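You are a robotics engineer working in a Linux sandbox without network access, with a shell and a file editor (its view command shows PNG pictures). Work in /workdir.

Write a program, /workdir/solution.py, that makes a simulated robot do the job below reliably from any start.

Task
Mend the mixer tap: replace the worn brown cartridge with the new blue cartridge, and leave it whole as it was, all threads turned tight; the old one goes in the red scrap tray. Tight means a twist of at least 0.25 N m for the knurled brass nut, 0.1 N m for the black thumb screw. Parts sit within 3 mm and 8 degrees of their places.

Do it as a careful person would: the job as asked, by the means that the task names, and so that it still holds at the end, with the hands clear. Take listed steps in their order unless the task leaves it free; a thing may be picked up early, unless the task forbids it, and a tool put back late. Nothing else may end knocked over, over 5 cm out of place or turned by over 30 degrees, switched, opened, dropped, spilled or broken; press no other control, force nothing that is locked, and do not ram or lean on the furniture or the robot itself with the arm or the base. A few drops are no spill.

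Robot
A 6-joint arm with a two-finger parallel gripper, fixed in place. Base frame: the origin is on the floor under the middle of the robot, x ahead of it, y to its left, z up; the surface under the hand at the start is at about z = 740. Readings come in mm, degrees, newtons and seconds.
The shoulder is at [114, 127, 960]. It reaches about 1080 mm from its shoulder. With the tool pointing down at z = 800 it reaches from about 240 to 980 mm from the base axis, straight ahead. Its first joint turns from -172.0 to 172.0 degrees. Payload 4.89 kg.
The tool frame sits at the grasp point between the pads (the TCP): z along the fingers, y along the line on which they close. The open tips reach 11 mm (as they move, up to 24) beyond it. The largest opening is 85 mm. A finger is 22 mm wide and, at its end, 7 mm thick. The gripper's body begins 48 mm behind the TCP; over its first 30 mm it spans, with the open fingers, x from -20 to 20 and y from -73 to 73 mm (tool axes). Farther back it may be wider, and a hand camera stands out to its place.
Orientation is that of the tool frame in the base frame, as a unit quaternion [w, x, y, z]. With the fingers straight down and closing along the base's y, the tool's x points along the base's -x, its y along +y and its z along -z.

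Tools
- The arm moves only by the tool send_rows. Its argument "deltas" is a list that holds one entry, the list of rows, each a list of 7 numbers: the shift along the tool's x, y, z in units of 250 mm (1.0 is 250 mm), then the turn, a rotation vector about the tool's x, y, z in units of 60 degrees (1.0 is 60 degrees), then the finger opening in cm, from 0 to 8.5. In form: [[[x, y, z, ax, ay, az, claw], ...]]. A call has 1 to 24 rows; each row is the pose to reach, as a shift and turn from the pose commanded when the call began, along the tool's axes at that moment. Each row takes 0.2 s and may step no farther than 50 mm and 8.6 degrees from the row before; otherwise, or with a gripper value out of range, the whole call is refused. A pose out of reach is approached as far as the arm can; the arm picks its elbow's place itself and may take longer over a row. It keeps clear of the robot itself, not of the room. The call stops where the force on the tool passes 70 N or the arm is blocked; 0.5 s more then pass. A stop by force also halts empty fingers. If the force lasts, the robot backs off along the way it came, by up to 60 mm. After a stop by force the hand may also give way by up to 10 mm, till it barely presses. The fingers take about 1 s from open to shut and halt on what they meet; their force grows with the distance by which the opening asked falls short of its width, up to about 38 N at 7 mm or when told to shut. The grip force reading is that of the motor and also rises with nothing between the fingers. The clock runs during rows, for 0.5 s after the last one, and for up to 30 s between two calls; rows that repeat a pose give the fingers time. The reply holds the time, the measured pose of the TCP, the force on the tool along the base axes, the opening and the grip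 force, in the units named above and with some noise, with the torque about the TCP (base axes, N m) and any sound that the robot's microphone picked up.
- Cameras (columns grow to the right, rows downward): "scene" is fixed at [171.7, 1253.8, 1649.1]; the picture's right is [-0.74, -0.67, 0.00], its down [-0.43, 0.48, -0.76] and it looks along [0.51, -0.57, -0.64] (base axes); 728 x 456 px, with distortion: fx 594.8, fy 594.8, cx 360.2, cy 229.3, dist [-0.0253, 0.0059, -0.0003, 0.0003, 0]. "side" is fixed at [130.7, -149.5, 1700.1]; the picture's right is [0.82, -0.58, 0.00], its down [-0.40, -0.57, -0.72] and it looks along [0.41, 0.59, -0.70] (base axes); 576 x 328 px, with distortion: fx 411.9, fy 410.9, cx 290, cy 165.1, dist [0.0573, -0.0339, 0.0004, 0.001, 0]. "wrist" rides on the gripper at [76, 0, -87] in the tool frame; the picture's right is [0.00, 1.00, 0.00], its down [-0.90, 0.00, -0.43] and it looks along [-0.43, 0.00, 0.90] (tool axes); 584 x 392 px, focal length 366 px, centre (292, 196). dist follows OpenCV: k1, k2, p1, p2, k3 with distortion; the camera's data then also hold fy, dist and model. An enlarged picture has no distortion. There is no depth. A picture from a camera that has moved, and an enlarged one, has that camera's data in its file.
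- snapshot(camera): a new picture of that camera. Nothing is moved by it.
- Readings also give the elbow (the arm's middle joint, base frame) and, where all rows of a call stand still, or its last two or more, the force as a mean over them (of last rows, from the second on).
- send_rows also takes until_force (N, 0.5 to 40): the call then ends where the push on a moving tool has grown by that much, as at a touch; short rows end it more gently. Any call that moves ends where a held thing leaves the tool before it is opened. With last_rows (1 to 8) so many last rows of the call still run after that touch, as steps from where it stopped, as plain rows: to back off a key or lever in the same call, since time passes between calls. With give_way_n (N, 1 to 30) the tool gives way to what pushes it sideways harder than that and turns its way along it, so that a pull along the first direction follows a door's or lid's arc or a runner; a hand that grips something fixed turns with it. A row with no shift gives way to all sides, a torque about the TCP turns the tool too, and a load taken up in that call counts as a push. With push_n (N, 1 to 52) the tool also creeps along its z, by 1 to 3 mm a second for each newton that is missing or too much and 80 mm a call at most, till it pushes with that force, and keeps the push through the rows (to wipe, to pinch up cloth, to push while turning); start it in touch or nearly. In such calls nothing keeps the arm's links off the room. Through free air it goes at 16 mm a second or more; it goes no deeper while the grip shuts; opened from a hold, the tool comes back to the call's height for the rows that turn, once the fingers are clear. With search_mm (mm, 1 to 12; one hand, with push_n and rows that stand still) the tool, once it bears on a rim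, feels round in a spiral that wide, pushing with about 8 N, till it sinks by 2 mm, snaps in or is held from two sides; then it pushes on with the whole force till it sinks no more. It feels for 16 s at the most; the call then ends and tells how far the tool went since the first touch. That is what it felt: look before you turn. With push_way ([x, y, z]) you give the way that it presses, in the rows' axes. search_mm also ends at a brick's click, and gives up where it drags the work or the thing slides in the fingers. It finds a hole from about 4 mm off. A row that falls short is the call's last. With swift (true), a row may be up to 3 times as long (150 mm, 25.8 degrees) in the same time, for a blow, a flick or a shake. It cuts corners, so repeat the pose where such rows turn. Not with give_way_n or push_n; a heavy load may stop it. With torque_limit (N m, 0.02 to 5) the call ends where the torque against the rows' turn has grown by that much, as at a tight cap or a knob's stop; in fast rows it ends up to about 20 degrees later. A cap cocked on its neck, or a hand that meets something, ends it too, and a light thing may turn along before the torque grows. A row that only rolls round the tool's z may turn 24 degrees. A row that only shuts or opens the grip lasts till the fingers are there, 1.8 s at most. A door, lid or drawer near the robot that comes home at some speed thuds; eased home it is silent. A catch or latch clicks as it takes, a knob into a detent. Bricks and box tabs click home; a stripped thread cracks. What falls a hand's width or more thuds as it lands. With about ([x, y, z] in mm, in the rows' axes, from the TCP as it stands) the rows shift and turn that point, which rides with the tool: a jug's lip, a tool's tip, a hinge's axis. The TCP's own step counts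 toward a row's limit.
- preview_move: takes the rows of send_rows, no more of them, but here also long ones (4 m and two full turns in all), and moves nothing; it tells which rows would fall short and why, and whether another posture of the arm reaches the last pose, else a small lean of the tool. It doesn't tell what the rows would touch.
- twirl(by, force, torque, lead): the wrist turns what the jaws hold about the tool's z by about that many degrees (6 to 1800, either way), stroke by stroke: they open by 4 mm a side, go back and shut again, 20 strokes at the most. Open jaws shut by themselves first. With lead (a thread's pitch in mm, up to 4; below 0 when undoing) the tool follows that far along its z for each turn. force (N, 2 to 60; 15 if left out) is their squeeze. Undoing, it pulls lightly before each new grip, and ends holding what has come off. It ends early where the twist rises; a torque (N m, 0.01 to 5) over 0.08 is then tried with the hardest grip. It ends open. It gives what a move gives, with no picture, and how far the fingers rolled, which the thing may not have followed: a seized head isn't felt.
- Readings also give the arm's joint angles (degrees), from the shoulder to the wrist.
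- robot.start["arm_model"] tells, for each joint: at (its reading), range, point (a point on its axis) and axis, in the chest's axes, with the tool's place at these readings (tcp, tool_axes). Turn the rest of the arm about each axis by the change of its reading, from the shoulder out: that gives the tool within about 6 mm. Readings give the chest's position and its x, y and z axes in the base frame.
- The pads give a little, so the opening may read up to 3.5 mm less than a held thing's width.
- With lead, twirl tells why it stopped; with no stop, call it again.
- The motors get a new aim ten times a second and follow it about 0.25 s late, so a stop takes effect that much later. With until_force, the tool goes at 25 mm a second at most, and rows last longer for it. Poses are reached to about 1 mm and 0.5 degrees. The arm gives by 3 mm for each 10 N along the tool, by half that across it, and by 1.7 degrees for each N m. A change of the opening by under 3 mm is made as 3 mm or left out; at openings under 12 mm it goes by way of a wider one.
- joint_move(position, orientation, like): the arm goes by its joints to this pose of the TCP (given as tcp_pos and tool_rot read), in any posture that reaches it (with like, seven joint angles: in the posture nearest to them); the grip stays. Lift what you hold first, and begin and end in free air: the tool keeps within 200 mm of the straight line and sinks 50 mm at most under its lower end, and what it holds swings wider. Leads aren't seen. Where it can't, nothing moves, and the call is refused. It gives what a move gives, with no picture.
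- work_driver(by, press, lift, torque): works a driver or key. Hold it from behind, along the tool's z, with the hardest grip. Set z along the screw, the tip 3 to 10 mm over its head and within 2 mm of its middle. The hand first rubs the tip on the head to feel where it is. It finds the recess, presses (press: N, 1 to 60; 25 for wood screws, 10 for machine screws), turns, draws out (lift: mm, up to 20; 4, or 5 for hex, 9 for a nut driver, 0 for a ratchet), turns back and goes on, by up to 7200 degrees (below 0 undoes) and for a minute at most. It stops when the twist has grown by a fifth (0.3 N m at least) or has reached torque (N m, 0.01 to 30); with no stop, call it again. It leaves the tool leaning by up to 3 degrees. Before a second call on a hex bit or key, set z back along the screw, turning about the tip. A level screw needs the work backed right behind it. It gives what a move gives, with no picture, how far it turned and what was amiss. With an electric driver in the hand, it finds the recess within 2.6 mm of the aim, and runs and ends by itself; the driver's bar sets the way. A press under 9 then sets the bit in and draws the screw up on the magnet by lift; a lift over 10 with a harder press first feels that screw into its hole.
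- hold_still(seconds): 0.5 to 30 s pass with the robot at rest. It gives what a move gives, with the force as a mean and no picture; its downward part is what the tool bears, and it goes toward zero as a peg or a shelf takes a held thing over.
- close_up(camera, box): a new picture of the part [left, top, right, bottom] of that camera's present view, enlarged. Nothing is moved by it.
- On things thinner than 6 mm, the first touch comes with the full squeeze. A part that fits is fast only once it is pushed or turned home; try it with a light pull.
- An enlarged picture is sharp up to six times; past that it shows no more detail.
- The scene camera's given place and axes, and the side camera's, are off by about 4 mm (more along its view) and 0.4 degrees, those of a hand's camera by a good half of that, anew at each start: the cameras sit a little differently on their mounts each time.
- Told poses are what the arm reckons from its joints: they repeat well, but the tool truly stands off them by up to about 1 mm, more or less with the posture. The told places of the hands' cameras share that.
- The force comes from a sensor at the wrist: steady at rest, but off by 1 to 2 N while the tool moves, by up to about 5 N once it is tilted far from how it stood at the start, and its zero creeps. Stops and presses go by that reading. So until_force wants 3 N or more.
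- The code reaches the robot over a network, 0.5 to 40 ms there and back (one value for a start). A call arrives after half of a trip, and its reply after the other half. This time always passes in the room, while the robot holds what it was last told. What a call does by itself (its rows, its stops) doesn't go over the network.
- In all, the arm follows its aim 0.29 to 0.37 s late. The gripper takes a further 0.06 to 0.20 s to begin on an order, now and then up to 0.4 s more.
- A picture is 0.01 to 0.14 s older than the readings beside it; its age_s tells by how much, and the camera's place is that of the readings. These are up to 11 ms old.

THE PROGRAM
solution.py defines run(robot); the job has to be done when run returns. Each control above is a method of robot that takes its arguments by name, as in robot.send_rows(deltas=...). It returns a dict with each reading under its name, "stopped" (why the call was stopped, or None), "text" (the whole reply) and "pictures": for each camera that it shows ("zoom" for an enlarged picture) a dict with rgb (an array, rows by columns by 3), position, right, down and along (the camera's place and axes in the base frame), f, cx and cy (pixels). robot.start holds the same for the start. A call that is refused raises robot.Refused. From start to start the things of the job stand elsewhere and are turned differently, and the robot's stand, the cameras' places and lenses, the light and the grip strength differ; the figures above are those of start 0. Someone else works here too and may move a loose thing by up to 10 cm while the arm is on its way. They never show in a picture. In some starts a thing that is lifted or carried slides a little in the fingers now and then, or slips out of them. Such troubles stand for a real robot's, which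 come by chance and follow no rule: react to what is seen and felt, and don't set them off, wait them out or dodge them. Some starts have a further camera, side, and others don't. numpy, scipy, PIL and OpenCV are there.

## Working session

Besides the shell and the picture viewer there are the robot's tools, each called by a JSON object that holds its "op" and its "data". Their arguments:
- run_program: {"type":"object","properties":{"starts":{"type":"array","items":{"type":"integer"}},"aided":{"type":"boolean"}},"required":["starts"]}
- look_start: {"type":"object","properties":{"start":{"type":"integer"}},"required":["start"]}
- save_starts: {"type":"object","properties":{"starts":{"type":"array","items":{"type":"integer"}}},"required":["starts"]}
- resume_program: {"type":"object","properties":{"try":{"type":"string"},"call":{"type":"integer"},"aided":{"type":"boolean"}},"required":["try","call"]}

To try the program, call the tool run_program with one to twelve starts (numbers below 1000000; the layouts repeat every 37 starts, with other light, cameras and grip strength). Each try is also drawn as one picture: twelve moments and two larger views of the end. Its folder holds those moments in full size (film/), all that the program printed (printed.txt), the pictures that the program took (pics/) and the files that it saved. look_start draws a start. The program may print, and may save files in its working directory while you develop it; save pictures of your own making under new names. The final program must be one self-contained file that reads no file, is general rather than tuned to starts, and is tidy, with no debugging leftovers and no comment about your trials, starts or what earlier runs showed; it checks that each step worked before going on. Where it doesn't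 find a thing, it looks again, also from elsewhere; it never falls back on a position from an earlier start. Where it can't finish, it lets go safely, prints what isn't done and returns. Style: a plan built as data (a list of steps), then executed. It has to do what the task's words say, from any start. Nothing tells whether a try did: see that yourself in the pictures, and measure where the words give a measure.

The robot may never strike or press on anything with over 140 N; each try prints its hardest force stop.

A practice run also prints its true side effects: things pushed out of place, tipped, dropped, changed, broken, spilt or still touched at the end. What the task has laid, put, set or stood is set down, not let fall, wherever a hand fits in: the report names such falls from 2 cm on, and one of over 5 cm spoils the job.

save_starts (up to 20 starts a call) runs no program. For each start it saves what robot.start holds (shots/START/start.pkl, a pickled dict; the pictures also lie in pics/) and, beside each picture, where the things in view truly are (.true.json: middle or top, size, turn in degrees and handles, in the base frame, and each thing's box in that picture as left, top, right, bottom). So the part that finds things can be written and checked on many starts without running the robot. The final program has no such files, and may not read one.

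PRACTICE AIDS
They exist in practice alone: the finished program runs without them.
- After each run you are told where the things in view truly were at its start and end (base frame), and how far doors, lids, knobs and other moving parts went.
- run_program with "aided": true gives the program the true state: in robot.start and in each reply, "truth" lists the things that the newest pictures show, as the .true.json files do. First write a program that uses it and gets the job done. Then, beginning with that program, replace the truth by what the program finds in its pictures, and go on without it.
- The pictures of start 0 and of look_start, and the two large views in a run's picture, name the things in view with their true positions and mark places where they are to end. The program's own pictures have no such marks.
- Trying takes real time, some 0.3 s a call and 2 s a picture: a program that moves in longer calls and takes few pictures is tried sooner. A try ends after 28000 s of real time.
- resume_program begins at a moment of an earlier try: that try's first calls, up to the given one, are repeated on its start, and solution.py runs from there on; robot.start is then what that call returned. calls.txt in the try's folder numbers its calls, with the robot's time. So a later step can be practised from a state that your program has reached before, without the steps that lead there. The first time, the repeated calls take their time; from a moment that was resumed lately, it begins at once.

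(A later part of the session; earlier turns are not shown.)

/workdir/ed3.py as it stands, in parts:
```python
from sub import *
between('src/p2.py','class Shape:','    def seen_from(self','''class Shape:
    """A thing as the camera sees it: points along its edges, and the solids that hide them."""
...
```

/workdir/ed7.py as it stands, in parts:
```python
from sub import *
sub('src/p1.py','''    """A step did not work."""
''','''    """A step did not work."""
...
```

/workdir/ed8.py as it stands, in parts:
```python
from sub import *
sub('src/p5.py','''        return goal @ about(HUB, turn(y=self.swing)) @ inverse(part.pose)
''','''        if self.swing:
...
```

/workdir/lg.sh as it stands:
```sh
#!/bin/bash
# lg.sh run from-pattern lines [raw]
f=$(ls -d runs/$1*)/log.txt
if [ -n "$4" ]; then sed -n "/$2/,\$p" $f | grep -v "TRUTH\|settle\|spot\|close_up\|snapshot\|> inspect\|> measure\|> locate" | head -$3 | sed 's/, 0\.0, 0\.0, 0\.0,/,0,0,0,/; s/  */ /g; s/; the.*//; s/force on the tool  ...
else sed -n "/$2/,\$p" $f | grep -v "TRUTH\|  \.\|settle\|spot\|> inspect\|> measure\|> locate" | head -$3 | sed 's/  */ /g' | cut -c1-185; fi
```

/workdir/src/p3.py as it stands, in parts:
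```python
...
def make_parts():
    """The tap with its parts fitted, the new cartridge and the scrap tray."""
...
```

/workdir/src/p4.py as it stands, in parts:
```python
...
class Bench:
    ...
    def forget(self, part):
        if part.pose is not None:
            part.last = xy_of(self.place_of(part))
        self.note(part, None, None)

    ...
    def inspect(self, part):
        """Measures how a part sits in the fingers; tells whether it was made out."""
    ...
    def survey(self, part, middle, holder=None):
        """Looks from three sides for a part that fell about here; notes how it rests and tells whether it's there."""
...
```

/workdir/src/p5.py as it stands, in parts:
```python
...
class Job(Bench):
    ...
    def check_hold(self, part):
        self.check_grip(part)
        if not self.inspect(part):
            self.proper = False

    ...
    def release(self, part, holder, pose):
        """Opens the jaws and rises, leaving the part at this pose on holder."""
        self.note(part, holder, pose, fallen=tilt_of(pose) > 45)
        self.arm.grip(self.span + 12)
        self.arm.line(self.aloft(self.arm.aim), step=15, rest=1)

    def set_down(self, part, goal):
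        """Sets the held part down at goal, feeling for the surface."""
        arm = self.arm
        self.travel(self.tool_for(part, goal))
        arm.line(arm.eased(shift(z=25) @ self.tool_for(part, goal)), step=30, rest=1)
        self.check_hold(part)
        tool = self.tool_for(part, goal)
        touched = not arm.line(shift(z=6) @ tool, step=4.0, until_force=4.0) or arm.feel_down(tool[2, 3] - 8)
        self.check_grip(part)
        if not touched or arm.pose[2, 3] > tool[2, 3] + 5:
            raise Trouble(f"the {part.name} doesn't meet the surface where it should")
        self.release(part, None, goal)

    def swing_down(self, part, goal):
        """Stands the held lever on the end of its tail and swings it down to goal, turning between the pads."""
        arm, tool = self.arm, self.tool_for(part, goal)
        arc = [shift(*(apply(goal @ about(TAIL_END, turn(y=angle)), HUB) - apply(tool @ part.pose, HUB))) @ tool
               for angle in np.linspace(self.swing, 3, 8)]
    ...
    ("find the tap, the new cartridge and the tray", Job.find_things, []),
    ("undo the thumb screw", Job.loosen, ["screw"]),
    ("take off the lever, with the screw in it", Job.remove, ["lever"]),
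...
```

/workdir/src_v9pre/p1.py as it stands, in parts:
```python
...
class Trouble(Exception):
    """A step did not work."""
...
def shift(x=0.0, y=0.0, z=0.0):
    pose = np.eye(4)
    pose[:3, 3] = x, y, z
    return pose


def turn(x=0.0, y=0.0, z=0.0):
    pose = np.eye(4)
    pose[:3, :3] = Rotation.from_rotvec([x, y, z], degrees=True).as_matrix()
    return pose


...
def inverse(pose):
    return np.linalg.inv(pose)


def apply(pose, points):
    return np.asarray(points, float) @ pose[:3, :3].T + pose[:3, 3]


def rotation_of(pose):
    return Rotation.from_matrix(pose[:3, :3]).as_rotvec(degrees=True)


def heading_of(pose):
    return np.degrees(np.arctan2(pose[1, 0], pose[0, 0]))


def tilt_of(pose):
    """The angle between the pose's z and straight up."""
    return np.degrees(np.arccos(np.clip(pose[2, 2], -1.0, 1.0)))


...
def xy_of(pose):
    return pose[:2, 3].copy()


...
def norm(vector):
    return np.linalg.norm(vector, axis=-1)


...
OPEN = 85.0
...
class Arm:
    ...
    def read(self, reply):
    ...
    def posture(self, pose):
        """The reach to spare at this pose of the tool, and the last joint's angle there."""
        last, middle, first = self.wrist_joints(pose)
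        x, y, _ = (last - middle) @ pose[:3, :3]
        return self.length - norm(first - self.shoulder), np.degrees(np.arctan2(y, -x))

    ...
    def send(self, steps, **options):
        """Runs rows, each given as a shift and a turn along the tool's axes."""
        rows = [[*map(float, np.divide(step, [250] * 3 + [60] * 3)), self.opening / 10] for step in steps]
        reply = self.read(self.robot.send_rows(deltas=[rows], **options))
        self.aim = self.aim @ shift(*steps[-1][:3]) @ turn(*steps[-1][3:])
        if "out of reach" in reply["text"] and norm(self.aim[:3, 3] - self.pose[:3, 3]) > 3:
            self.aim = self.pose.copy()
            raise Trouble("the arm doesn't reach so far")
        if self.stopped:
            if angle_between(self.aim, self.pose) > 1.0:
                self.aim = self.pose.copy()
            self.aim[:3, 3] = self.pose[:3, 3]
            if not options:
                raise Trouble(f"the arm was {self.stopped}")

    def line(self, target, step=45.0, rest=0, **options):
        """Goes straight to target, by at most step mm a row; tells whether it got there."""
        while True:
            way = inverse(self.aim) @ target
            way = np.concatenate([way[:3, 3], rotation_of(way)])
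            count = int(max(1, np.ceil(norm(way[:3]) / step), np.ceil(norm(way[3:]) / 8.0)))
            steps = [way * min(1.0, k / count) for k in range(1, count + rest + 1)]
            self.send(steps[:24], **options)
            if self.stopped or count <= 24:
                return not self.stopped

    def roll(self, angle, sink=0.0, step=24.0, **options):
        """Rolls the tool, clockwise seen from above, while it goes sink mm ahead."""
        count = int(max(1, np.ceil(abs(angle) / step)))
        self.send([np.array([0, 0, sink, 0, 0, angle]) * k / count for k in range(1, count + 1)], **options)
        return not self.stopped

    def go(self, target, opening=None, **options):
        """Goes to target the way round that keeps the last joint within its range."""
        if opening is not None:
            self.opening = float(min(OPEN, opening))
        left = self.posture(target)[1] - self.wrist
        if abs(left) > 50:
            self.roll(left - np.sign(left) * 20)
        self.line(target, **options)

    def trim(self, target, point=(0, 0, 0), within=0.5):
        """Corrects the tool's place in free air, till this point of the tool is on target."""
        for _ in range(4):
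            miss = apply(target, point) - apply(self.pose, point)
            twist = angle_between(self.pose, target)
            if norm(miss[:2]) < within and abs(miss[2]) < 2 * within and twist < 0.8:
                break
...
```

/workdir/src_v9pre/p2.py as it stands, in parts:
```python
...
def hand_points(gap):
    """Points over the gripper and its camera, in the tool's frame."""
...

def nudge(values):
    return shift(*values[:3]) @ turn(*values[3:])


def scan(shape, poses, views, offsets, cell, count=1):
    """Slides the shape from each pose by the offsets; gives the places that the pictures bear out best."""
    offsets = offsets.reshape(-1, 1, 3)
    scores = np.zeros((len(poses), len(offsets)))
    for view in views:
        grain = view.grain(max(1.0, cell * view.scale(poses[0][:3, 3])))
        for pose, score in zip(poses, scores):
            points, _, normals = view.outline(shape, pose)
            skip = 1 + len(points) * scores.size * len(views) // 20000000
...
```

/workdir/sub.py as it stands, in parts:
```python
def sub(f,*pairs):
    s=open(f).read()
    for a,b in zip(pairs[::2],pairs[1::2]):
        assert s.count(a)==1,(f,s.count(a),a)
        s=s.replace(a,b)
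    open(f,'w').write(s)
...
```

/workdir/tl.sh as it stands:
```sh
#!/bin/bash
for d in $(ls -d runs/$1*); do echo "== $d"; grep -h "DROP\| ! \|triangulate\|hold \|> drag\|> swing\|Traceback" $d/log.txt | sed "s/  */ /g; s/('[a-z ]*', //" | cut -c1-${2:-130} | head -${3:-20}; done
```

```bash
cd /workdir && for d in runs/033_start8[378] runs/034_start{85,89,90,91}; do echo "== $d"; grep -h " ! \|hold \|< inspect\|> set_down" $d/log.txt | sed "s/  */ /g; s/('[a-z ]*', //; s/thumb screw//; s/at \[[^]]*\] h[-0-9.]*//; s/FALLEN//; s/rel\[[^]]*\]//; s/^ *[0-9.]* //" | cut -c1-100 | tail -n +2; done
```

```text
== runs/033_start83
#75 hold  (3, 18, 14, 0, 210)
#87 < inspect True s0.55   lean88.8   | err[ 0.9 -0.46 -0.94] 21.4 tilt89
#89 > set_down 
#93 < inspect True s0.60   lean89.6   | err[-0.06 -0.24 0.74] 25.2 tilt90
#101 hold  (2, 18, 12, 45, 148)
#115 < inspect True s0.73   lean94.2   | err[ 0.82 -4.21 1.7 ] -149.6 tilt90
#118 > set_down 
#121 < inspect True s0.71   lean47.1   | err[-0.09 -0.47 0.02] -72.4 tilt48
#128 hold  (2, 18, 14, 8, 148)
#140 < inspect True s0.80   lean51.4   | err[-0.67 -0.52 1.41] -66.6 tilt53
#146 < inspect True s0.71   lean1.8   | err[-0.47 -0.14 2.67] -76.6 tilt2
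== runs/033_start87
#80 hold  (3, 18, 14, 0, 210)
#92 < inspect True s0.60   lean89.8   | err[ 0.88 0.39 -0.89] -30.7 tilt90
#94 > set_down 
#98 < inspect True s0.58   lean98.6   | err[ 0.13 0.56 -0.32] -179.0 tilt90
#99 ! set_down the arm doesn't reach so far [[789.0, 557.0, 771.0], 64.0, 85, 99)]
#105 > set_down 
#109 < inspect True s0.58   lean90.0   | err[ 1.09 -0.95 -0.38] -94.0 tilt82
#117 hold  (2, 18, 14, 45, 148)
#130 < inspect True s0.49   lean89.0   | err[ 0.27 0.3 -0.78] 16.7 tilt90
#136 < inspect True s0.55   lean0.2   | err[ 1.92 0.6 -0.3 ] -44.0 tilt1
== runs/033_start88
#75 hold  (3, 18, 14, 1, 210)
#91 < inspect True s0.56   lean91.5   | err[ 0.73 1.26 -1.01] 177.6 tilt90
#93 > set_down 
#97 < inspect True s0.52   lean97.2   | err[-0.4 0.78 0.27] 174.6 tilt89
#105 hold  (2, 18, 14, 45, 148)
#118 < inspect True s0.65   lean88.8   | err[-1.88 1.43 0.99] -4.5 tilt89
#124 < inspect True s0.84   lean1.4   | err[-0.68 0.78 0.95] -72.7 tilt1
== runs/034_start85
#80 hold  None
#101 hold  (2, 18, 14, 22, 144)
#116 < inspect True s0.86   lean51.5   | err[ 0.76 -0.19 -1.21] -9.9 tilt53
#122 < inspect True s0.88   lean0.7   | err[ 2.27 0.91 -1. ] -14.5 tilt1
== runs/034_start89
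#75 hold  None
#94 hold  (2, 18, 14, 22, 144)
#106 < inspect True s0.86   lean45.6   | err[-0.84 0.24 -0.95] 15.7 tilt47
#111 < inspect True s0.83   lean0.2   | err[ 1.25 -0.05 -0.85] 16.9 tilt1
== runs/034_start90
#80 hold  None
#99 hold  (3, 22, 14, 0, 234)
#111 < inspect True s0.96   lean91.3   | err[-0.47 -0.51 0.67] -176.1 tilt92
#113 > set_down 
#116 < inspect True s0.92   lean90.1   | err[-1.15 -0.04 1.05] 161.7 tilt90
#123 hold  (2, 18, 14, 45, 148)
#137 < inspect True s0.43   lean88.8   | err[-1.72 0.78 -0.64] -48.3 tilt89
#143 < inspect True s0.43   lean1.4   | err[ 2.82 -0.54 -0.37] 45.2 tilt2
== runs/034_start91
#76 hold  (3, 18, 14, 0, 214)
#89 < inspect True s0.85   lean88.8   | err[-0.37 1.21 -1.36] -0.5 tilt90
#92 > set_down 
#93 ! set_down the arm doesn't reach so far [[732.0, 516.0, 909.0], 34.0, 73, 93)]
#97 > set_down 
#100 < inspect True s0.78   lean52.7   | err[-0.8 1. -1.78] 65.8 tilt54
#107 hold  (2, 18, 14, 23, 144)
#119 < inspect True s0.64   lean61.0   | err[-4.79 1.19 3.93] 64.3 tilt52
#120 ! lay_aside the arm was stopped in row 5: the held thing left the tool; the commanded pose is n
#138 hold  (3, 18, 14, 0, 210)
#150 < inspect True s0.54   lean92.1   | err[ 1.54 -0.59 -2.03] 0.8 tilt90
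#152 > set_down 
#155 < inspect False s0.42   lean53.1   | err[ 2.37 -0.19 -0.93] -170.9 tilt51
#162 hold  (2, 18, 14, 23, 144)
#165 ! surround the  is no longer as it was seen [[659.0, 263.0, 758.0], 90.0, 90, 165)]
#170 hold  (2, 18, 14, 14, 148)
#177 ! take the arm was stopped in row 1: the held thing left the tool; the commanded pose is now th
#204 hold  (2, 18, 14, 45, 148)
#217 < inspect True s0.90   lean90.9   | err[2.15 0.82 1.13] -9.5 tilt91
#223 < inspect True s0.96   lean0.6   | err[-0.8 0.68 1.29] 166.0 tilt1
```

```bash
cd /workdir && python3 - <<'E'
from sub import *
sub('src/p5.py','''            raise Trouble(f"the {part.name} doesn't meet the surface where it should")
        self.release(part, None, goal)

    def swing_down''','''            raise Trouble(f"the {part.name} doesn't meet the surface where it should")
        self.release(part, None, goal)
        if part.is_tiny:  # it may roll over as the jaws open
            self.forget(part)
            self.survey(part, apply(goal, [0, 0, part.height / 2]))

    def swing_down''')
E
./mk.sh inject.py; python3 undef.py
```

```text
undefined set()
attrs set()
unused {'run', '__add__'} set()
long []
```

{"op": "run_program", "data": {"starts": [92,93,94,95,96,97], "aided": true}}

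```text
start 92: the program ran to its end; ended at 622 s after 384 calls; force stops 0; side effects: none; picture: runs/035_start92/film.png
truly, at the start (base frame, mm): mixer tap middle [693.0, 419.0, 794.0], turned -53.0 degrees; blue cartridge middle [698.0, 284.0, 778.0], turned -69.0 degrees; tap lever middle [688.0, 415.0, 879.0], turned -53.0 degrees; chrome cover middle [717.0, 437.0, 845.0], turned -53.0 degrees; black thumb screw middle [717.0, 437.0, 884.0], turned -53.0 degrees; scrap top [709.0, 175.0, 753.0], turned -14.0 degrees; red scrap tray middle [709.0, 175.0, 760.0], turned -14.0 degrees
truly, at the end (base frame, mm): mixer tap middle [693.0, 419.0, 794.0], turned -53.0 degrees; blue cartridge middle [698.0, 284.0, 778.0], turned -69.0 degrees; tap lever middle [757.0, 591.0, 758.0], turned 30.0 degrees; chrome cover middle [717.0, 437.0, 845.0], turned -53.0 degrees; black thumb screw middle [834.0, 628.0, 758.0], turned 38.0 degrees; worn brown cartridge middle [716.0, 436.0, 850.0], turned -53.0 degrees; scrap top [709.0, 175.0, 753.0], turned -14.0 degrees; green work board middle [711.0, 400.0, 754.0], turned -89.0 degrees; red scrap tray middle [709.0, 175.0, 760.0], turned -14.0 degrees
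Could not put on the lever: forced drop of the lever.
Could not put on the lever: the arm was stopped in row 6: the held thing left the tool; the commanded pose is now the measured one.
Could not put on the lever: the arm doesn't reach so far.
Could not put on the lever: the lever is no longer as it was seen.
Could not put on the lever: the arm doesn't reach so far.
Could not put on the lever: the arm doesn't reach so far.
Could not put on the lever: the arm doesn't reach so far.
Could not put on the lever: the arm doesn't reach so far.
Not done: put on the lever; turn the thumb screw tight; take the hand clear.

start 93: the program ran to its end; ended at 1987 s after 1262 calls; force stops 0; side effects: none; picture: runs/035_start93/film.png
truly, at the start (base frame, mm): mixer tap middle [761.0, 279.0, 794.0], turned -64.0 degrees; blue cartridge middle [739.0, 133.0, 778.0], turned -106.0 degrees; tap lever middle [756.0, 277.0, 879.0], turned -64.0 degrees; chrome cover middle [788.0, 293.0, 845.0], turned -64.0 degrees; black thumb screw middle [788.0, 293.0, 884.0], turned -64.0 degrees; scrap top [748.0, 45.0, 753.0], turned -84.0 degrees; red scrap tray middle [748.0, 45.0, 760.0], turned -84.0 degrees
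truly, at the end (base frame, mm): mixer tap middle [762.0, 280.0, 794.0], turned -64.0 degrees; blue cartridge middle [739.0, 133.0, 778.0], turned -106.0 degrees; tap lever middle [756.0, 277.0, 879.0], turned -64.0 degrees; chrome cover middle [789.0, 293.0, 845.0], turned -64.0 degrees; black thumb screw middle [789.0, 293.0, 884.0], turned 6.0 degrees; scrap top [748.0, 46.0, 753.0], turned -84.0 degrees; green work board middle [766.0, 294.0, 754.0], turned -84.0 degrees; red scrap tray middle [748.0, 46.0, 760.0], turned -84.0 degrees
Could not take off the lever, with the screw in it: forced drop of the lever.
Could not take off the lever, with the screw in it: the arm was stopped in row 2: the held thing left the tool; the commanded pose is now the measured one.
Could not turn the thumb screw tight: there is no good place for the thumb screw.
Could not turn the thumb screw tight: there is no good place for the thumb screw.
Could not turn the thumb screw tight: the thumb screw doesn't meet the surface where it should.
Could not turn the thumb screw tight: the hand gets no good hold on the thumb screw.
Could not turn the thumb screw tight: the thumb screw has shifted in the hand.
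Could not turn the thumb screw tight: the hand gets no good hold on the thumb screw.
The tap is mended.

start 94: the program ran to its end; ended at 389 s after 270 calls; force stops 0; side effects: none; picture: runs/035_start94/film.png
truly, at the start (base frame, mm): mixer tap middle [804.0, 418.0, 794.0], turned -87.0 degrees; blue cartridge middle [795.0, 271.0, 778.0], turned -63.0 degrees; tap lever middle [798.0, 418.0, 879.0], turned -87.0 degrees; chrome cover middle [834.0, 420.0, 845.0], turned -87.0 degrees; black thumb screw middle [834.0, 420.0, 884.0], turned -87.0 degrees; scrap top [777.0, 119.0, 753.0], turned 41.0 degrees; red scrap tray middle [777.0, 119.0, 760.0], turned 41.0 degrees
truly, at the end (base frame, mm): mixer tap middle [804.0, 418.0, 794.0], turned -87.0 degrees; blue cartridge middle [795.0, 270.0, 778.0], turned -63.0 degrees; tap lever middle [797.0, 418.0, 876.0], turned -87.0 degrees; chrome cover middle [834.0, 420.0, 845.0], turned -87.0 degrees; black thumb screw middle [779.0, 427.0, 771.0], turned -152.0 degrees; scrap top [777.0, 119.0, 753.0], turned 41.0 degrees; green work board middle [847.0, 348.0, 754.0], turned -90.0 degrees; red scrap tray middle [777.0, 119.0, 760.0], turned 41.0 degrees
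Could not take off the lever, with the screw in it: forced drop of the lever.
Could not turn the thumb screw tight: the thumb screw is nowhere to be seen.
Could not turn the thumb screw tight: the thumb screw is nowhere to be seen.
Not done: turn the thumb screw tight; take the hand clear.

start 95: the program ran to its end; ended at 342 s after 228 calls; force stops 0; side effects: none; picture: runs/035_start95/film.png
truly, at the start (base frame, mm): mixer tap middle [778.0, 476.0, 794.0], turned -96.0 degrees; blue cartridge middle [854.0, 316.0, 778.0], turned 127.0 degrees; tap lever middle [772.0, 477.0, 879.0], turned -96.0 degrees; chrome cover middle [808.0, 473.0, 845.0], turned -96.0 degrees; black thumb screw middle [808.0, 473.0, 884.0], turned -96.0 degrees; scrap top [773.0, 149.0, 753.0], turned -159.0 degrees
truly, at the end (base frame, mm): mixer tap middle [778.0, 476.0, 794.0], turned -96.0 degrees; blue cartridge middle [854.0, 316.0, 778.0], turned 127.0 degrees; tap lever middle [772.0, 476.0, 879.0], turned -97.0 degrees; chrome cover middle [808.0, 472.0, 845.0], turned -96.0 degrees; black thumb screw middle [808.0, 472.0, 884.0], turned 118.0 degrees; scrap top [773.0, 149.0, 753.0], turned -159.0 degrees; green work board middle [825.0, 379.0, 754.0], turned -88.0 degrees; red scrap tray middle [773.0, 149.0, 760.0], turned -159.0 degrees
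Could not take off the lever, with the screw in it: forced drop of the lever.
The tap is mended.

start 96: the program ran to its end; ended at 292 s after 208 calls; force stops 0; side effects: none; picture: runs/035_start96/film.png
truly, at the start (base frame, mm): mixer tap middle [765.0, 404.0, 794.0], turned -127.0 degrees; blue cartridge middle [765.0, 222.0, 778.0], turned 93.0 degrees; tap lever middle [760.0, 408.0, 879.0], turned -127.0 degrees; chrome cover middle [789.0, 386.0, 845.0], turned -127.0 degrees; black thumb screw middle [789.0, 386.0, 884.0], turned -127.0 degrees; scrap top [738.0, 106.0, 753.0], turned 58.0 degrees; red scrap tray middle [738.0, 106.0, 760.0], turned 58.0 degrees
truly, at the end (base frame, mm): mixer tap middle [765.0, 404.0, 794.0], turned -127.0 degrees; blue cartridge middle [765.0, 222.0, 778.0], turned 93.0 degrees; tap lever middle [760.0, 408.0, 879.0], turned -127.0 degrees; chrome cover middle [789.0, 386.0, 845.0], turned -127.0 degrees; black thumb screw middle [789.0, 386.0, 884.0], turned 91.0 degrees; scrap top [738.0, 106.0, 753.0], turned 58.0 degrees; green work board middle [771.0, 343.0, 754.0], turned -83.0 degrees; red scrap tray middle [738.0, 106.0, 760.0], turned 58.0 degrees
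Could not take off the lever, with the screw in it: forced drop of the lever.
The tap is mended.

start 97: the program ran to its end; ended at 401 s after 299 calls; force stops 0; side effects: none; picture: runs/035_start97/film.png
truly, at the start (base frame, mm): mixer tap middle [624.0, 503.0, 794.0], turned -82.0 degrees; blue cartridge middle [731.0, 343.0, 778.0], turned -49.0 degrees; tap lever middle [618.0, 502.0, 879.0], turned -82.0 degrees; chrome cover middle [654.0, 507.0, 845.0], turned -82.0 degrees; black thumb screw middle [654.0, 507.0, 884.0], turned -82.0 degrees; scrap top [628.0, 196.0, 753.0], turned -30.0 degrees
truly, at the end (base frame, mm): mixer tap middle [625.0, 503.0, 794.0], turned -82.0 degrees; blue cartridge middle [731.0, 343.0, 778.0], turned -49.0 degrees; tap lever middle [618.0, 502.0, 879.0], turned -82.0 degrees; chrome cover middle [655.0, 507.0, 845.0], turned -82.0 degrees; black thumb screw middle [655.0, 507.0, 884.0], turned -109.0 degrees; scrap top [628.0, 196.0, 753.0], turned -30.0 degrees; green work board middle [680.0, 422.0, 754.0], turned -85.0 degrees; red scrap tray middle [628.0, 196.0, 760.0], turned -30.0 degrees
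Could not put on the lever: forced drop of the lever.
The tap is mended.
```

```bash
cd /workdir; cp -r src src_v9; ./lg.sh 035_start92 "DROP" 400 | grep " ! \|hold \|triangulate\|> drag\|> swing\|> set_down\|inspect" | sed "s/('[a-z ]*', //; s/rel\[[^]]*\]//" | cut -c1-150 | head -40; grep -B3 "doesn't reach" runs/035_start92/log.txt | sed 's/  */ /g' | cut -c1-330 | tail -9
```

```text
 129.1 #91 ! locate forced drop of the lever [[693.0, 419.0, 794.0], -53.0, 0, 91)]
 148.5 #113 triangulate 3 [717.95 436.89 891.5 ] False
 178.5 #125 triangulate 3 [650.56 601.28 753.77] [651.95 602.57 769.09] h-114 tilt172
 198.6 #129 hold lever (4, 32, 14, 7, 280)
 222.3 #144 < inspect True s0.95 lever at [649.99 597.27 986.84] h-114.1 lean175.0 FALLEN  | err[ 1.42 0.04 -0.49] -179.1 tilt174
 225.0 #146 > set_down lever
 230.8 #150 < inspect True s0.93 lever at [643.79 538.86 793.55] h-0.4 lean174.5 FALLEN  | err[ 0.51 0.62 -0.38] -179.4 tilt174
 242.0 #158 hold lever (3, 32, 14, 51, 213)
 264.8 #170 < inspect True s0.92 lever at [611.93 539.67 989.44] h0.3 lean174.0 FALLEN  | err[3.74 0.78 0.81] -177.7 tilt174
 267.8 #172 > swing_down lever
 269.8 #173 ! swing_down the arm was stopped in row 6: the held thing left the tool; the commanded pose is now the measured one [[753.0, 538.0, 762.0]
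 289.6 #188 triangulate 3 [781.24 512.37 753.77] [775.83 506.24 765.07] h148 tilt90
 311.2 #192 hold lever None
 311.2 #192 > drag lever
 339.5 #209 triangulate 3 [796.4 498.44 765.09] [775.34 505.6 765.25] h150 tilt90
 361.9 #213 hold lever None
 361.9 #213 > drag lever
 389.9 #230 triangulate 3 [800.85 501.78 765.2 ] [802.48 527.73 768.48] h120 tilt179
 411.9 #234 hold lever (3, 32, 14, 46, 213)
 414.2 #236 ! surround the arm doesn't reach so far [[781.0, 559.0, 758.0], 32.0, 174, 236)]
 418.5 #241 hold lever (3, 32, 14, 46, 213)
 423.8 #245 ! surround the lever is no longer as it was seen [[781.0, 559.0, 758.0], 32.0, 174, 245)]
 434.9 #252 hold lever (4, 32, 14, 1, 280)
 457.2 #265 < inspect True s0.96 lever at [804.51 527.9 986.79] h124.1 lean170.9 FALLEN  | err[ 0.99 0.12 -0.31] -178.9 tilt170
 459.6 #267 > set_down lever
 464.0 #270 < inspect True s0.96 lever at [776.66 557.62 793.5 ] h119.8 lean175.2 FALLEN  | err[ 0.91 -0.8 -0.88] 179.8 tilt174
 475.3 #278 hold lever (3, 32, 14, 50, 213)
 477.7 #280 ! surround the arm doesn't reach so far [[756.0, 591.0, 758.0], 31.0, 174, 280)]
 482.0 #285 hold lever (4, 32, 14, 5, 280)
 504.1 #298 < inspect True s0.95 lever at [779.15 555.83 987.29] h122.0 lean171.3 FALLEN  | err[ 0.49 -0.26 -0.28] -179.0 tilt171
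 506.8 #300 > set_down lever
 510.9 #303 < inspect True s0.93 lever at [777. 557.92 794.61] h120.2 lean174.9 FALLEN  | err[ 1.12 0.48 -0.61] -179.8 tilt174
 521.8 #311 hold lever (3, 32, 14, 51, 213)
 524.1 #313 ! surround the arm doesn't reach so far [[757.0, 590.0, 758.0], 30.0, 174, 313)]
 528.3 #318 hold lever (4, 32, 14, 5, 280)
 551.4 #332 < inspect True s0.97 lever at [780.84 555.65 988.5 ] h121.1 lean172.0 FALLEN  | err[ 0.59 -0.31 -0.35] -179.9 tilt172
 553.9 #334 > set_down lever
 558.0 #337 < inspect True s0.95 lever at [776.74 558.92 794.3 ] h120.1 lean175.2 FALLEN  | err[ 0.91 -0.54 -0.09] -179.9 tilt174
 568.7 #345 hold lever (3, 32, 14, 51, 213)
 570.8 #347 ! surround the arm doesn't reach so far [[757.0, 592.0, 758.0], 30.0, 174, 347)]
 568.7 #345 > surround lever
 569.9 #346 .2 [0.0, 0.0, 0.0, 0.0, 0.0, 46.3, 46.0] p[777.4, 559.0, 930.6] j46.3 F[-0.1, 0.3, 0.4] T-0.01 g44.5
 570.8 #347 .10 [-35.4, -33.2, -0.3, -17.1, 48.5, 41.1, 46.0] p[777.5, 555.6, 928.6] j47.8 F[-0.5, 0.3, 0.6] T-0.03 g44.5 out of reach, approached as far as the arm can: row 1 (row 1: joint 3 
 570.8 #347 ! surround the arm doesn't reach so far [('tap lever', [757.0, 592.0, 758.0], 30.0, 174, 347)]
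--
 615.2 #378 > surround lever
 616.4 #379 .2 [0.0, 0.0, 0.0, 0.0, 0.0, 46.6, 46.0] p[776.6, 558.0, 930.7] j46.4 F[-0.6, -0.3, 0.4] T-0.01 g44.5
 617.5 #380 .10 [-35.7, -33.3, -0.3, -17.1, 48.5, 41.0, 46.0] p[778.3, 551.7, 929.2] j48.8 F[0.1, 0.1, -0.2] T-0.02 g44.5 out of reach, approached as far as the arm can: row 2 (row 2: joint 3 
 617.5 #380 ! surround the arm doesn't reach so far [('tap lever', [757.0, 591.0, 758.0], 30.0, 174, 380)]
```

```bash
cd /workdir && grep -h " ! \|hold \|< inspect\|> set_down\|> drag\|triangul" runs/035_start93/log.txt | sed "s/  */ /g; s/('[a-z ]*', //; s/thumb screw//; s/at \[[^]]*\] h[-0-9.]*//; s/FALLEN//; s/rel\[[^]]*\]//; s/^ *[0-9.]* //" | cut -c1-105 | sed -n '12,75p'
```

```text
#129 hold lever (3, 32, 14, 51, 213)
#144 < inspect True s0.91 lever  lean172.6   | err[1.17 0.28 3.18] -179.4 tilt174
#164 hold lever (0, 32, 14, 16, 2)
#174 < inspect True s0.90 lever  lean16.1  | err[-0.18 0.62 1.1 ] 0.3 tilt16
#180 < inspect True s0.93 lever  lean0.3  | err[ 0.45 -0.06 0.75] 0.5 tilt0
#219 triangulate 3 [788.61 292.68 896. ] False
#238 triangulate 3 [748.34 117.69 760. ] False
#250 triangulate 3 [818.94 182.21 758. ] False
#260 triangulate 3 [543.06 234.09 748.22] [549.98 248.82 747.84] h60 tilt90
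#264 hold  (3, 18, 14, 0, 214)
#277 < inspect True s0.83   lean88.9   | err[ 0.66 1.5 -1.54] -178.2 tilt90
#279 > set_down 
#282 < inspect True s0.87   lean53.2   | err[ 0.64 -0.06 -0.78] -117.0 tilt54
#295 triangulate 3 [834.75 170.89 757.22] [838.67 177.4 749.6 ] h60 tilt53
#299 hold  (2, 18, 14, 23, 144)
#313 < inspect True s0.55   lean60.0   | err[-2.33 -5.82 6.22] -113.3 tilt53
#319 ! lay_aside there is no good place for the  [[838.0, 176.0, 757.0], -95.0, 53, 319)]
#333 triangulate 3 [840.09 174.31 757.22] [842.24 184.39 749.36] h60 tilt53
#337 hold  (2, 18, 14, 23, 144)
#350 < inspect True s0.71   lean51.2   | err[-0.83 -2.26 2.53] -113.7 tilt53
#353 > set_down 
#356 < inspect True s0.91   lean54.7   | err[ 0.27 -0.35 0.17] -115.3 tilt55
#369 triangulate 3 [834.86 170.71 757.22] [843.38 170.49 749.07] h-10 tilt50
#373 hold  (2, 18, 14, 20, 144)
#386 < inspect True s0.51   lean59.1   | err[-6.74 0.55 6.19] -113.0 tilt53
#388 > set_down 
#391 < inspect True s0.88   lean51.3   | err[-2.52 0.09 3.51] -110.6 tilt47
#404 triangulate 3 [834.86 170.71 757.22] [842.86 170.86 757.29] h-0 tilt90
#408 hold  (3, 18, 14, 0, 210)
#420 < inspect True s0.81   lean88.5   | err[ 1.11 0.31 -0.94] -178.9 tilt90
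#422 > set_down 
#425 < inspect True s0.61   lean52.5   | err[-0.18 -0.26 -1.97] -115.0 tilt54
#438 triangulate 3 [834.75 170.89 757.22] [838.48 179.17 748.7 ] h60 tilt53
#442 hold  (2, 18, 14, 23, 144)
#459 < inspect True s0.57   lean61.8   | err[-3.1 -4.71 5.12] -109.6 tilt55
#465 ! lay_aside there is no good place for the  [[838.0, 176.0, 757.0], -98.0, 53, 465)]
#478 triangulate 3 [839.66 173.68 757.22] [842.48 184.01 749.48] h60 tilt52
#482 hold  (2, 18, 14, 22, 144)
#497 < inspect True s0.61   lean55.9   | err[-3.51 -5.8 5.6 ] -115.4 tilt53
#500 > set_down 
#503 < inspect True s0.82   lean64.5   | err[-5.37 -0.17 6.79] -113.8 tilt50
#504 ! set_down the  doesn't meet the surface where it should [[839.0, 170.0, 758.0], -160.0, 40, 504)]
#509 > set_down 
#512 < inspect True s0.82   lean39.1   | err[0.07 0.43 0.58] -109.3 tilt39
#525 triangulate 3 [789.16 437.34 757.22] [795.98 442.15 749.67] h25 tilt53
#529 hold  (2, 18, 14, 23, 144)
#543 < inspect True s0.87   lean52.3   | err[-2.39 -0.76 3.1 ] -113.6 tilt53
#545 > set_down 
#548 < inspect True s0.81   lean55.9   | err[-3.71 -2.52 3.49] -113.2 tilt54
#561 triangulate 3 [789.16 437.34 757.22] [800.05 444.24 748.88] h-5 tilt51
#565 hold  (2, 18, 14, 21, 144)
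#578 < inspect True s0.60   lean60.2   | err[-3.6 -1.51 4.63] -111.5 tilt53
#580 > set_down 
#583 < inspect True s0.93   lean53.9   | err[0.69 1.28 1.68] -109.5 tilt46
#596 triangulate 3 [789.16 437.34 757.22] [793.28 438.42 756.83] h30 tilt89
#600 hold  (2, 18, 14, 44, 148)
#617 < inspect True s0.69   lean90.5   | err[-1.22 -0.95 0.8 ] 12.4 tilt90
#619 > set_down 
#622 < inspect True s0.94   lean53.5   | err[-0.12 0.35 1.5 ] -110.2 tilt53
#635 triangulate 3 [789.16 437.34 757.22] [797.25 441.37 749.46] h25 tilt53
#639 hold  (2, 18, 14, 23, 144)
#654 < inspect True s0.89   lean52.2   | err[-2.42 -0.93 2.47] -113.0 tilt53
#656 > set_down 
#659 < inspect True s0.85   lean53.5   | err[-2.29 -0.79 2.55] -113.4 tilt54
```

```bash
cd /workdir && python3 - <<'E'
from sub import *
sub('src/p1.py','''def heading_of(pose):
''','''def nudge(values):
    return shift(*values[:3]) @ turn(*values[3:])


def way_between(pose, target):
    """The shift and the turn that lead from pose to target, along its own axes."""
    way = inverse(pose) @ target
    return np.concatenate([way[:3, 3], rotation_of(way)])


def heading_of(pose):
''','''            way = inverse(self.aim) @ target
            way = np.concatenate([way[:3, 3], rotation_of(way)])
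''','''            way = way_between(self.aim, target)
''','''        self.aim = self.aim @ shift(*steps[-1][:3]) @ turn(*steps[-1][3:])
''','''        self.aim = self.aim @ nudge(steps[-1])
''','''        """Goes to target the way round that keeps the last joint within its range."""
''','''        """Goes to target by a way that keeps the last joint within its range and the tool within reach."""
''','''            self.roll(left - np.sign(left) * 20)
''','''            self.roll(left - np.sign(left) * 20)
        way = way_between(self.aim, target)
        lack = -min(self.posture(self.aim @ nudge(share * way))[0] for share in np.linspace(0, 1, 11))
        if lack > 0:
            inward = self.shoulder[:2] - xy_of(target)
            inward = shift(*inward / norm(inward) * (1.5 * lack + 10))
            for pose in (inward @ self.aim, inward @ target):
                self.line(pose)
''')
sub('src/p2.py','''def nudge(values):
    return shift(*values[:3]) @ turn(*values[3:])


''','')
sub('src/p5.py','''        if not self.inspect(part):
''','''        if not part.is_tiny and not self.inspect(part):
''')
E
grep -n "\.go(" src/*.py; cat > t22.py <<'E'
exec(open('rp.py').read())
p=make_parts(); s=p['screw']
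print(sorted({(round(180-tilt_of(h.pose)),h.cost,round(apply(h.pose,hand_points(h.width))[:,2].min(),1)) for h in s.holds if h.rank==2}))
E
python3 t22.py
```

```text
src/p4.py:123:        arm.go(self.aloft(target), rest=1)
src/p5.py:466:            self.arm.go(turn(z=-20) @ self.arm.aim)
[(0, 140.0, np.float64(8.0)), (0, 144.0, np.float64(12.0)), (15, 144.0, np.float64(9.3)), (30, 144.0, np.float64(6.9)), (45, 148.0, np.float64(7.9))]
```

```bash
cd /workdir && python3 - <<'E'
from sub import *
sub('src/p1.py','''    def go(self, target, opening=None, **options):''','''    def go(self, target, **options):''','''        if opening is not None:
            self.opening = float(min(OPEN, opening))
''','')
E
sed -n '/def go/,/def trim/p' src/p1.py; ./mk.sh inject.py; python3 undef.py
```

```text
    def go(self, target, **options):
        """Goes to target by a way that keeps the last joint within its range and the tool within reach."""
        left = self.posture(target)[1] - self.wrist
        if abs(left) > 50:
            self.roll(left - np.sign(left) * 20)
        way = way_between(self.aim, target)
        lack = -min(self.posture(self.aim @ nudge(share * way))[0] for share in np.linspace(0, 1, 11))
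        if lack > 0:
            inward = self.shoulder[:2] - xy_of(target)
            inward = shift(*inward / norm(inward) * (1.5 * lack + 10))
            for pose in (inward @ self.aim, inward @ target):
                self.line(pose)
        self.line(target, **options)

    def trim(self, target, point=(0, 0, 0), within=0.5):
undefined set()
attrs set()
unused {'__add__', 'run'} set()
long []
```

{"op": "run_program", "data": {"starts": [92,93,98,99,34,35], "aided": true}}

```text
start 92: the program ran to its end; ended at 4607 s after 1736 calls; force stops 0; side effects: none; picture: runs/036_start92/film.png
truly, at the start (base frame, mm): mixer tap middle [693.0, 419.0, 794.0], turned -53.0 degrees; blue cartridge middle [698.0, 284.0, 778.0], turned -69.0 degrees; tap lever middle [688.0, 415.0, 879.0], turned -53.0 degrees; chrome cover middle [717.0, 437.0, 845.0], turned -53.0 degrees; black thumb screw middle [717.0, 437.0, 884.0], turned -53.0 degrees; scrap top [709.0, 175.0, 753.0], turned -14.0 degrees; red scrap tray middle [709.0, 175.0, 760.0], turned -14.0 degrees
truly, at the end (base frame, mm): mixer tap middle [692.0, 418.0, 794.0], turned -53.0 degrees; blue cartridge middle [697.0, 283.0, 778.0], turned -69.0 degrees; tap lever middle [690.0, 540.0, 762.0], turned -123.0 degrees; chrome cover middle [716.0, 436.0, 845.0], turned -53.0 degrees; black thumb screw middle [695.0, 522.0, 760.0], turned -9.0 degrees; worn brown cartridge middle [715.0, 435.0, 850.0], turned -53.0 degrees; scrap top [708.0, 174.0, 753.0], turned -14.0 degrees; green work board middle [710.0, 399.0, 754.0], turned -89.0 degrees; red scrap tray middle [708.0, 174.0, 760.0], turned -14.0 degrees
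Could not put on the lever: forced drop of the lever.
Could not put on the lever: the hand gets no good hold on the lever.
Could not put on the lever: the hand gets no good hold on the lever.
Could not put on the lever: the hand gets no good hold on the lever.
Could not put on the lever: the hand gets no good hold on the lever.
Could not put on the lever: the hand gets no good hold on the lever.
Could not put on the lever: the hand gets no good hold on the lever.
Could not put on the lever: the hand gets no good hold on the lever.
Not done: put on the lever; turn the thumb screw tight; take the hand clear.

start 93: the program ran to its end; ended at 480 s after 296 calls; force stops 0; side effects: mx screw on the floor; picture: runs/036_start93/film.png
truly, at the start (base frame, mm): mixer tap middle [761.0, 279.0, 794.0], turned -64.0 degrees; blue cartridge middle [739.0, 133.0, 778.0], turned -106.0 degrees; tap lever middle [756.0, 277.0, 879.0], turned -64.0 degrees; chrome cover middle [788.0, 293.0, 845.0], turned -64.0 degrees; black thumb screw middle [788.0, 293.0, 884.0], turned -64.0 degrees; scrap top [748.0, 45.0, 753.0], turned -84.0 degrees; red scrap tray middle [748.0, 45.0, 760.0], turned -84.0 degrees
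truly, at the end (base frame, mm): mixer tap middle [761.0, 279.0, 794.0], turned -64.0 degrees; blue cartridge middle [739.0, 133.0, 778.0], turned -106.0 degrees; tap lever middle [756.0, 276.0, 876.0], turned -64.0 degrees; chrome cover middle [789.0, 293.0, 845.0], turned -64.0 degrees; black thumb screw middle [168.0, 147.0, 9.0], turned -43.0 degrees; scrap top [748.0, 45.0, 753.0], turned -84.0 degrees; green work board middle [765.0, 294.0, 754.0], turned -84.0 degrees; red scrap tray middle [748.0, 45.0, 760.0], turned -84.0 degrees
Could not take off the lever, with the screw in it: forced drop of the lever.
Could not take off the lever, with the screw in it: there is no good place for the lever.
Could not turn the thumb screw tight: the thumb screw is nowhere to be seen.
Could not turn the thumb screw tight: the thumb screw is nowhere to be seen.
Not done: turn the thumb screw tight; take the hand clear.

start 98: the program ran to its end; ended at 284 s after 197 calls; force stops 0; side effects: none; picture: runs/036_start98/film.png
truly, at the start (base frame, mm): mixer tap middle [672.0, 402.0, 794.0], turned -104.0 degrees; blue cartridge middle [694.0, 229.0, 778.0], turned -8.0 degrees; tap lever middle [667.0, 403.0, 879.0], turned -104.0 degrees; chrome cover middle [702.0, 394.0, 845.0], turned -104.0 degrees; black thumb screw middle [702.0, 394.0, 884.0], turned -104.0 degrees; scrap top [675.0, 71.0, 753.0], turned -91.0 degrees; red scrap tray middle [675.0, 71.0, 760.0], turned -91.0 degrees
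truly, at the end (base frame, mm): mixer tap middle [673.0, 401.0, 794.0], turned -104.0 degrees; blue cartridge middle [694.0, 229.0, 778.0], turned -8.0 degrees; tap lever middle [666.0, 403.0, 879.0], turned -104.0 degrees; chrome cover middle [702.0, 394.0, 845.0], turned -104.0 degrees; black thumb screw middle [702.0, 394.0, 884.0], turned 107.0 degrees; scrap top [675.0, 71.0, 753.0], turned -91.0 degrees; green work board middle [724.0, 315.0, 754.0], turned -91.0 degrees; red scrap tray middle [675.0, 71.0, 760.0], turned -91.0 degrees
Could not take off the lever, with the screw in it: forced drop of the lever.
The tap is mended.

start 99: the program ran to its end; ended at 296 s after 205 calls; force stops 0; side effects: none; picture: runs/036_start99/film.png
truly, at the start (base frame, mm): mixer tap middle [703.0, 503.0, 794.0], turned -105.0 degrees; blue cartridge middle [763.0, 350.0, 778.0], turned -96.0 degrees; tap lever middle [697.0, 505.0, 879.0], turned -105.0 degrees; chrome cover middle [732.0, 495.0, 845.0], turned -105.0 degrees; black thumb screw middle [732.0, 495.0, 884.0], turned -105.0 degrees; scrap top [707.0, 242.0, 753.0], turned -90.0 degrees
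truly, at the end (base frame, mm): mixer tap middle [703.0, 503.0, 794.0], turned -105.0 degrees; blue cartridge middle [763.0, 350.0, 778.0], turned -96.0 degrees; tap lever middle [697.0, 505.0, 879.0], turned -106.0 degrees; chrome cover middle [732.0, 495.0, 845.0], turned -105.0 degrees; black thumb screw middle [732.0, 495.0, 884.0], turned 106.0 degrees; scrap top [707.0, 242.0, 753.0], turned -90.0 degrees; green work board middle [753.0, 486.0, 754.0], turned -90.0 degrees; red scrap tray middle [707.0, 242.0, 760.0], turned -90.0 degrees
Could not take off the lever, with the screw in it: forced drop of the lever.
The tap is mended.

start 34: the program ran to its end; ended at 550 s after 229 calls; force stops 0; side effects: none; picture: runs/036_start34/film.png
truly, at the start (base frame, mm): mixer tap middle [710.0, 407.0, 794.0], turned -70.0 degrees; blue cartridge middle [743.0, 175.0, 778.0], turned -24.0 degrees; tap lever middle [704.0, 405.0, 879.0], turned -70.0 degrees; chrome cover middle [739.0, 418.0, 845.0], turned -70.0 degrees; black thumb screw middle [739.0, 418.0, 884.0], turned -70.0 degrees; scrap top [701.0, 86.0, 753.0], turned -90.0 degrees
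truly, at the end (base frame, mm): mixer tap middle [710.0, 407.0, 794.0], turned -70.0 degrees; blue cartridge middle [742.0, 175.0, 778.0], turned -24.0 degrees; tap lever middle [706.0, 406.0, 856.0], turned -70.0 degrees; knurled brass nut middle [738.0, 418.0, 842.0], turned -70.0 degrees; chrome cover middle [738.0, 418.0, 845.0], turned -70.0 degrees; black thumb screw middle [720.0, 410.0, 888.0], turned 123.0 degrees; worn brown cartridge middle [737.0, 417.0, 850.0], turned -70.0 degrees; scrap top [701.0, 86.0, 753.0], turned -90.0 degrees; green work board middle [747.0, 331.0, 754.0], turned -90.0 degrees; red scrap tray middle [701.0, 86.0, 760.0], turned -90.0 degrees
Could not take off the lever, with the screw in it: forced drop of the lever.
Could not take off the lever, with the screw in it: the lever is nowhere to be seen.
Could not take off the lever, with the screw in it: the lever is nowhere to be seen.
Not done: take off the lever, with the screw in it; put on the lever; turn the thumb screw tight; take the hand clear.

start 35: the program ran to its end; ended at 659 s after 387 calls; force stops 0; side effects: none; picture: runs/036_start35/film.png
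truly, at the start (base frame, mm): mixer tap middle [751.0, 439.0, 794.0], turned -63.0 degrees; blue cartridge middle [752.0, 313.0, 778.0], turned -157.0 degrees; tap lever middle [745.0, 436.0, 879.0], turned -63.0 degrees; chrome cover middle [778.0, 453.0, 845.0], turned -63.0 degrees; black thumb screw middle [778.0, 453.0, 884.0], turned -63.0 degrees; scrap top [747.0, 168.0, 753.0], turned -77.0 degrees; red scrap tray middle [747.0, 168.0, 760.0], turned -77.0 degrees
truly, at the end (base frame, mm): mixer tap middle [750.0, 439.0, 794.0], turned -63.0 degrees; blue cartridge middle [752.0, 312.0, 778.0], turned -157.0 degrees; tap lever middle [745.0, 436.0, 879.0], turned -63.0 degrees; chrome cover middle [778.0, 453.0, 845.0], turned -63.0 degrees; black thumb screw middle [778.0, 453.0, 884.0], turned 164.0 degrees; scrap top [747.0, 168.0, 753.0], turned -77.0 degrees; green work board middle [734.0, 416.0, 754.0], turned -77.0 degrees; red scrap tray middle [747.0, 168.0, 760.0], turned -77.0 degrees
Could not put on the lever: forced drop of the lever.
The tap is mended.
```

```bash
cd /workdir; ./lg.sh 036_start92 "DROP" 400 | grep " ! \|hold \|triangulate\|> drag\|> swing\|> set_down\|inspect" | sed "s/('[a-z ]*', //; s/rel\[[^]]*\]//" | cut -c1-140 | head -24; echo; ./lg.sh 036_start93 "DROP" 400 | grep " ! \|hold \|triangulate\|> drag\|> swing\|> set_down\|inspect" | sed "s/('[a-z ]*', //; s/rel\[[^]]*\]//" | cut -c1-140 | head -12; echo; ./lg.sh 036_start34 "DROP" 400 | grep " ! \|triangulate\|gauge F" | sed "s/('[a-z ]*', //; s/rel\[[^]]*\]//" | cut -c1-160 | head -4
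```

```text
 133.1 #94 ! locate forced drop of the lever [[693.0, 419.0, 794.0], -53.0, 0, 94)]
 152.9 #116 triangulate 3 [718.03 436.8 891.5 ] False
 192.1 #129 triangulate 3 [719.96 569.14 753.77] [725.88 565.99 764.06] h-122 tilt93
 221.2 #133 hold lever None
 221.2 #133 > drag lever
 245.8 #148 triangulate 3 [691.02 560.59 763.26] [725.03 566.62 764.94] h-122 tilt90
 275.3 #152 hold lever None
 275.3 #152 > drag lever
 299.8 #167 triangulate 3 [691.45 562.59 764.85] [724.86 566.41 765.26] h-121 tilt90
 328.0 #171 hold lever None
 328.0 #171 > drag lever
 352.8 #186 triangulate 3 [691.24 562.3 765.2 ] [724.94 566.22 765.55] h-122 tilt91
 380.7 #190 hold lever None
 380.7 #190 > drag lever
 405.4 #205 triangulate 3 [690.89 562.34 765.41] [724.92 566.12 765.6 ] h-122 tilt90
 433.0 #209 hold lever None
 433.0 #209 > drag lever
 457.5 #224 triangulate 3 [689.96 560.57 765.47] [724.29 565.79 765.04] h-122 tilt90
 484.6 #228 hold lever None
 484.6 #228 > drag lever
 508.9 #243 triangulate 3 [690.93 562.19 765.02] [724.87 566.2 765.33] h-122 tilt90
 534.4 #247 hold lever None
 534.4 #247 > drag lever
 559.1 #262 triangulate 3 [691.05 562.23 765.24] [724.68 566.14 765.46] h-121 tilt90

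 98.5 #66 ! lift forced drop of the lever [[752.0, 276.0, 856.0], -66.0, 52, 66)]
 119.4 #88 triangulate 3 [789. 292.85 891.5 ] [783.59 289.4 874.71] h-155 tilt52
 145.3 #92 hold lever (2, 32, 14, 22, 140)
 160.2 #102 < inspect True s0.86 lever at [766.29 282.18 974.24] h-151.2 lean48.5 FALLEN  | err[ 0.18 -1.96 1.52] 5.8 tilt52
 193.8 #117 ! lay_aside there is no good place for the lever [[638.0, 425.0, 756.0], -65.0, 19, 117)]
 210.8 #130 triangulate 3 [668.22 440.98 768.3 ] [674.03 442.07 753.44] h-153 tilt20
 240.2 #134 hold lever (0, 32, 14, 16, 0)
 254.1 #146 < inspect True s0.95 lever at [672.41 442.11 906.55] h-153.5 lean18.4  | err[0.12 0.02 0.84] 0.5 tilt19
 257.9 #151 < inspect True s0.96 lever at [787.41 291.53 905.13] h-153.4 lean0.4  | err[-0.33 0.2 0.4 ] 0.6 tilt0
 291.5 #185 triangulate 3 [788.88 293.1 896. ] False
 321.6 #205 triangulate 3 [700.69 72.13 761.22] False
 345.4 #217 triangulate 3 [823.52 183.27 758. ] False

 98.3 #66 ! lift forced drop of the lever [[706.0, 406.0, 856.0], -70.0, 53, 66)]
 101.8 #72 < gauge False s0.52 lever at [737.94 417.98 864. ] h-159.8 lean0.0  | err[-2.32 -0.63 22.5 ] 0.2 tilt53
 105.5 #77 < gauge False s0.53 lever at [738.2 418.37 864. ] h-160.0 lean0.0  | err[-2.11 -0.09 22.5 ] -0.0 tilt53
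 116.3 #87 triangulate 3 [738.07 418.03 891.5 ] False
```

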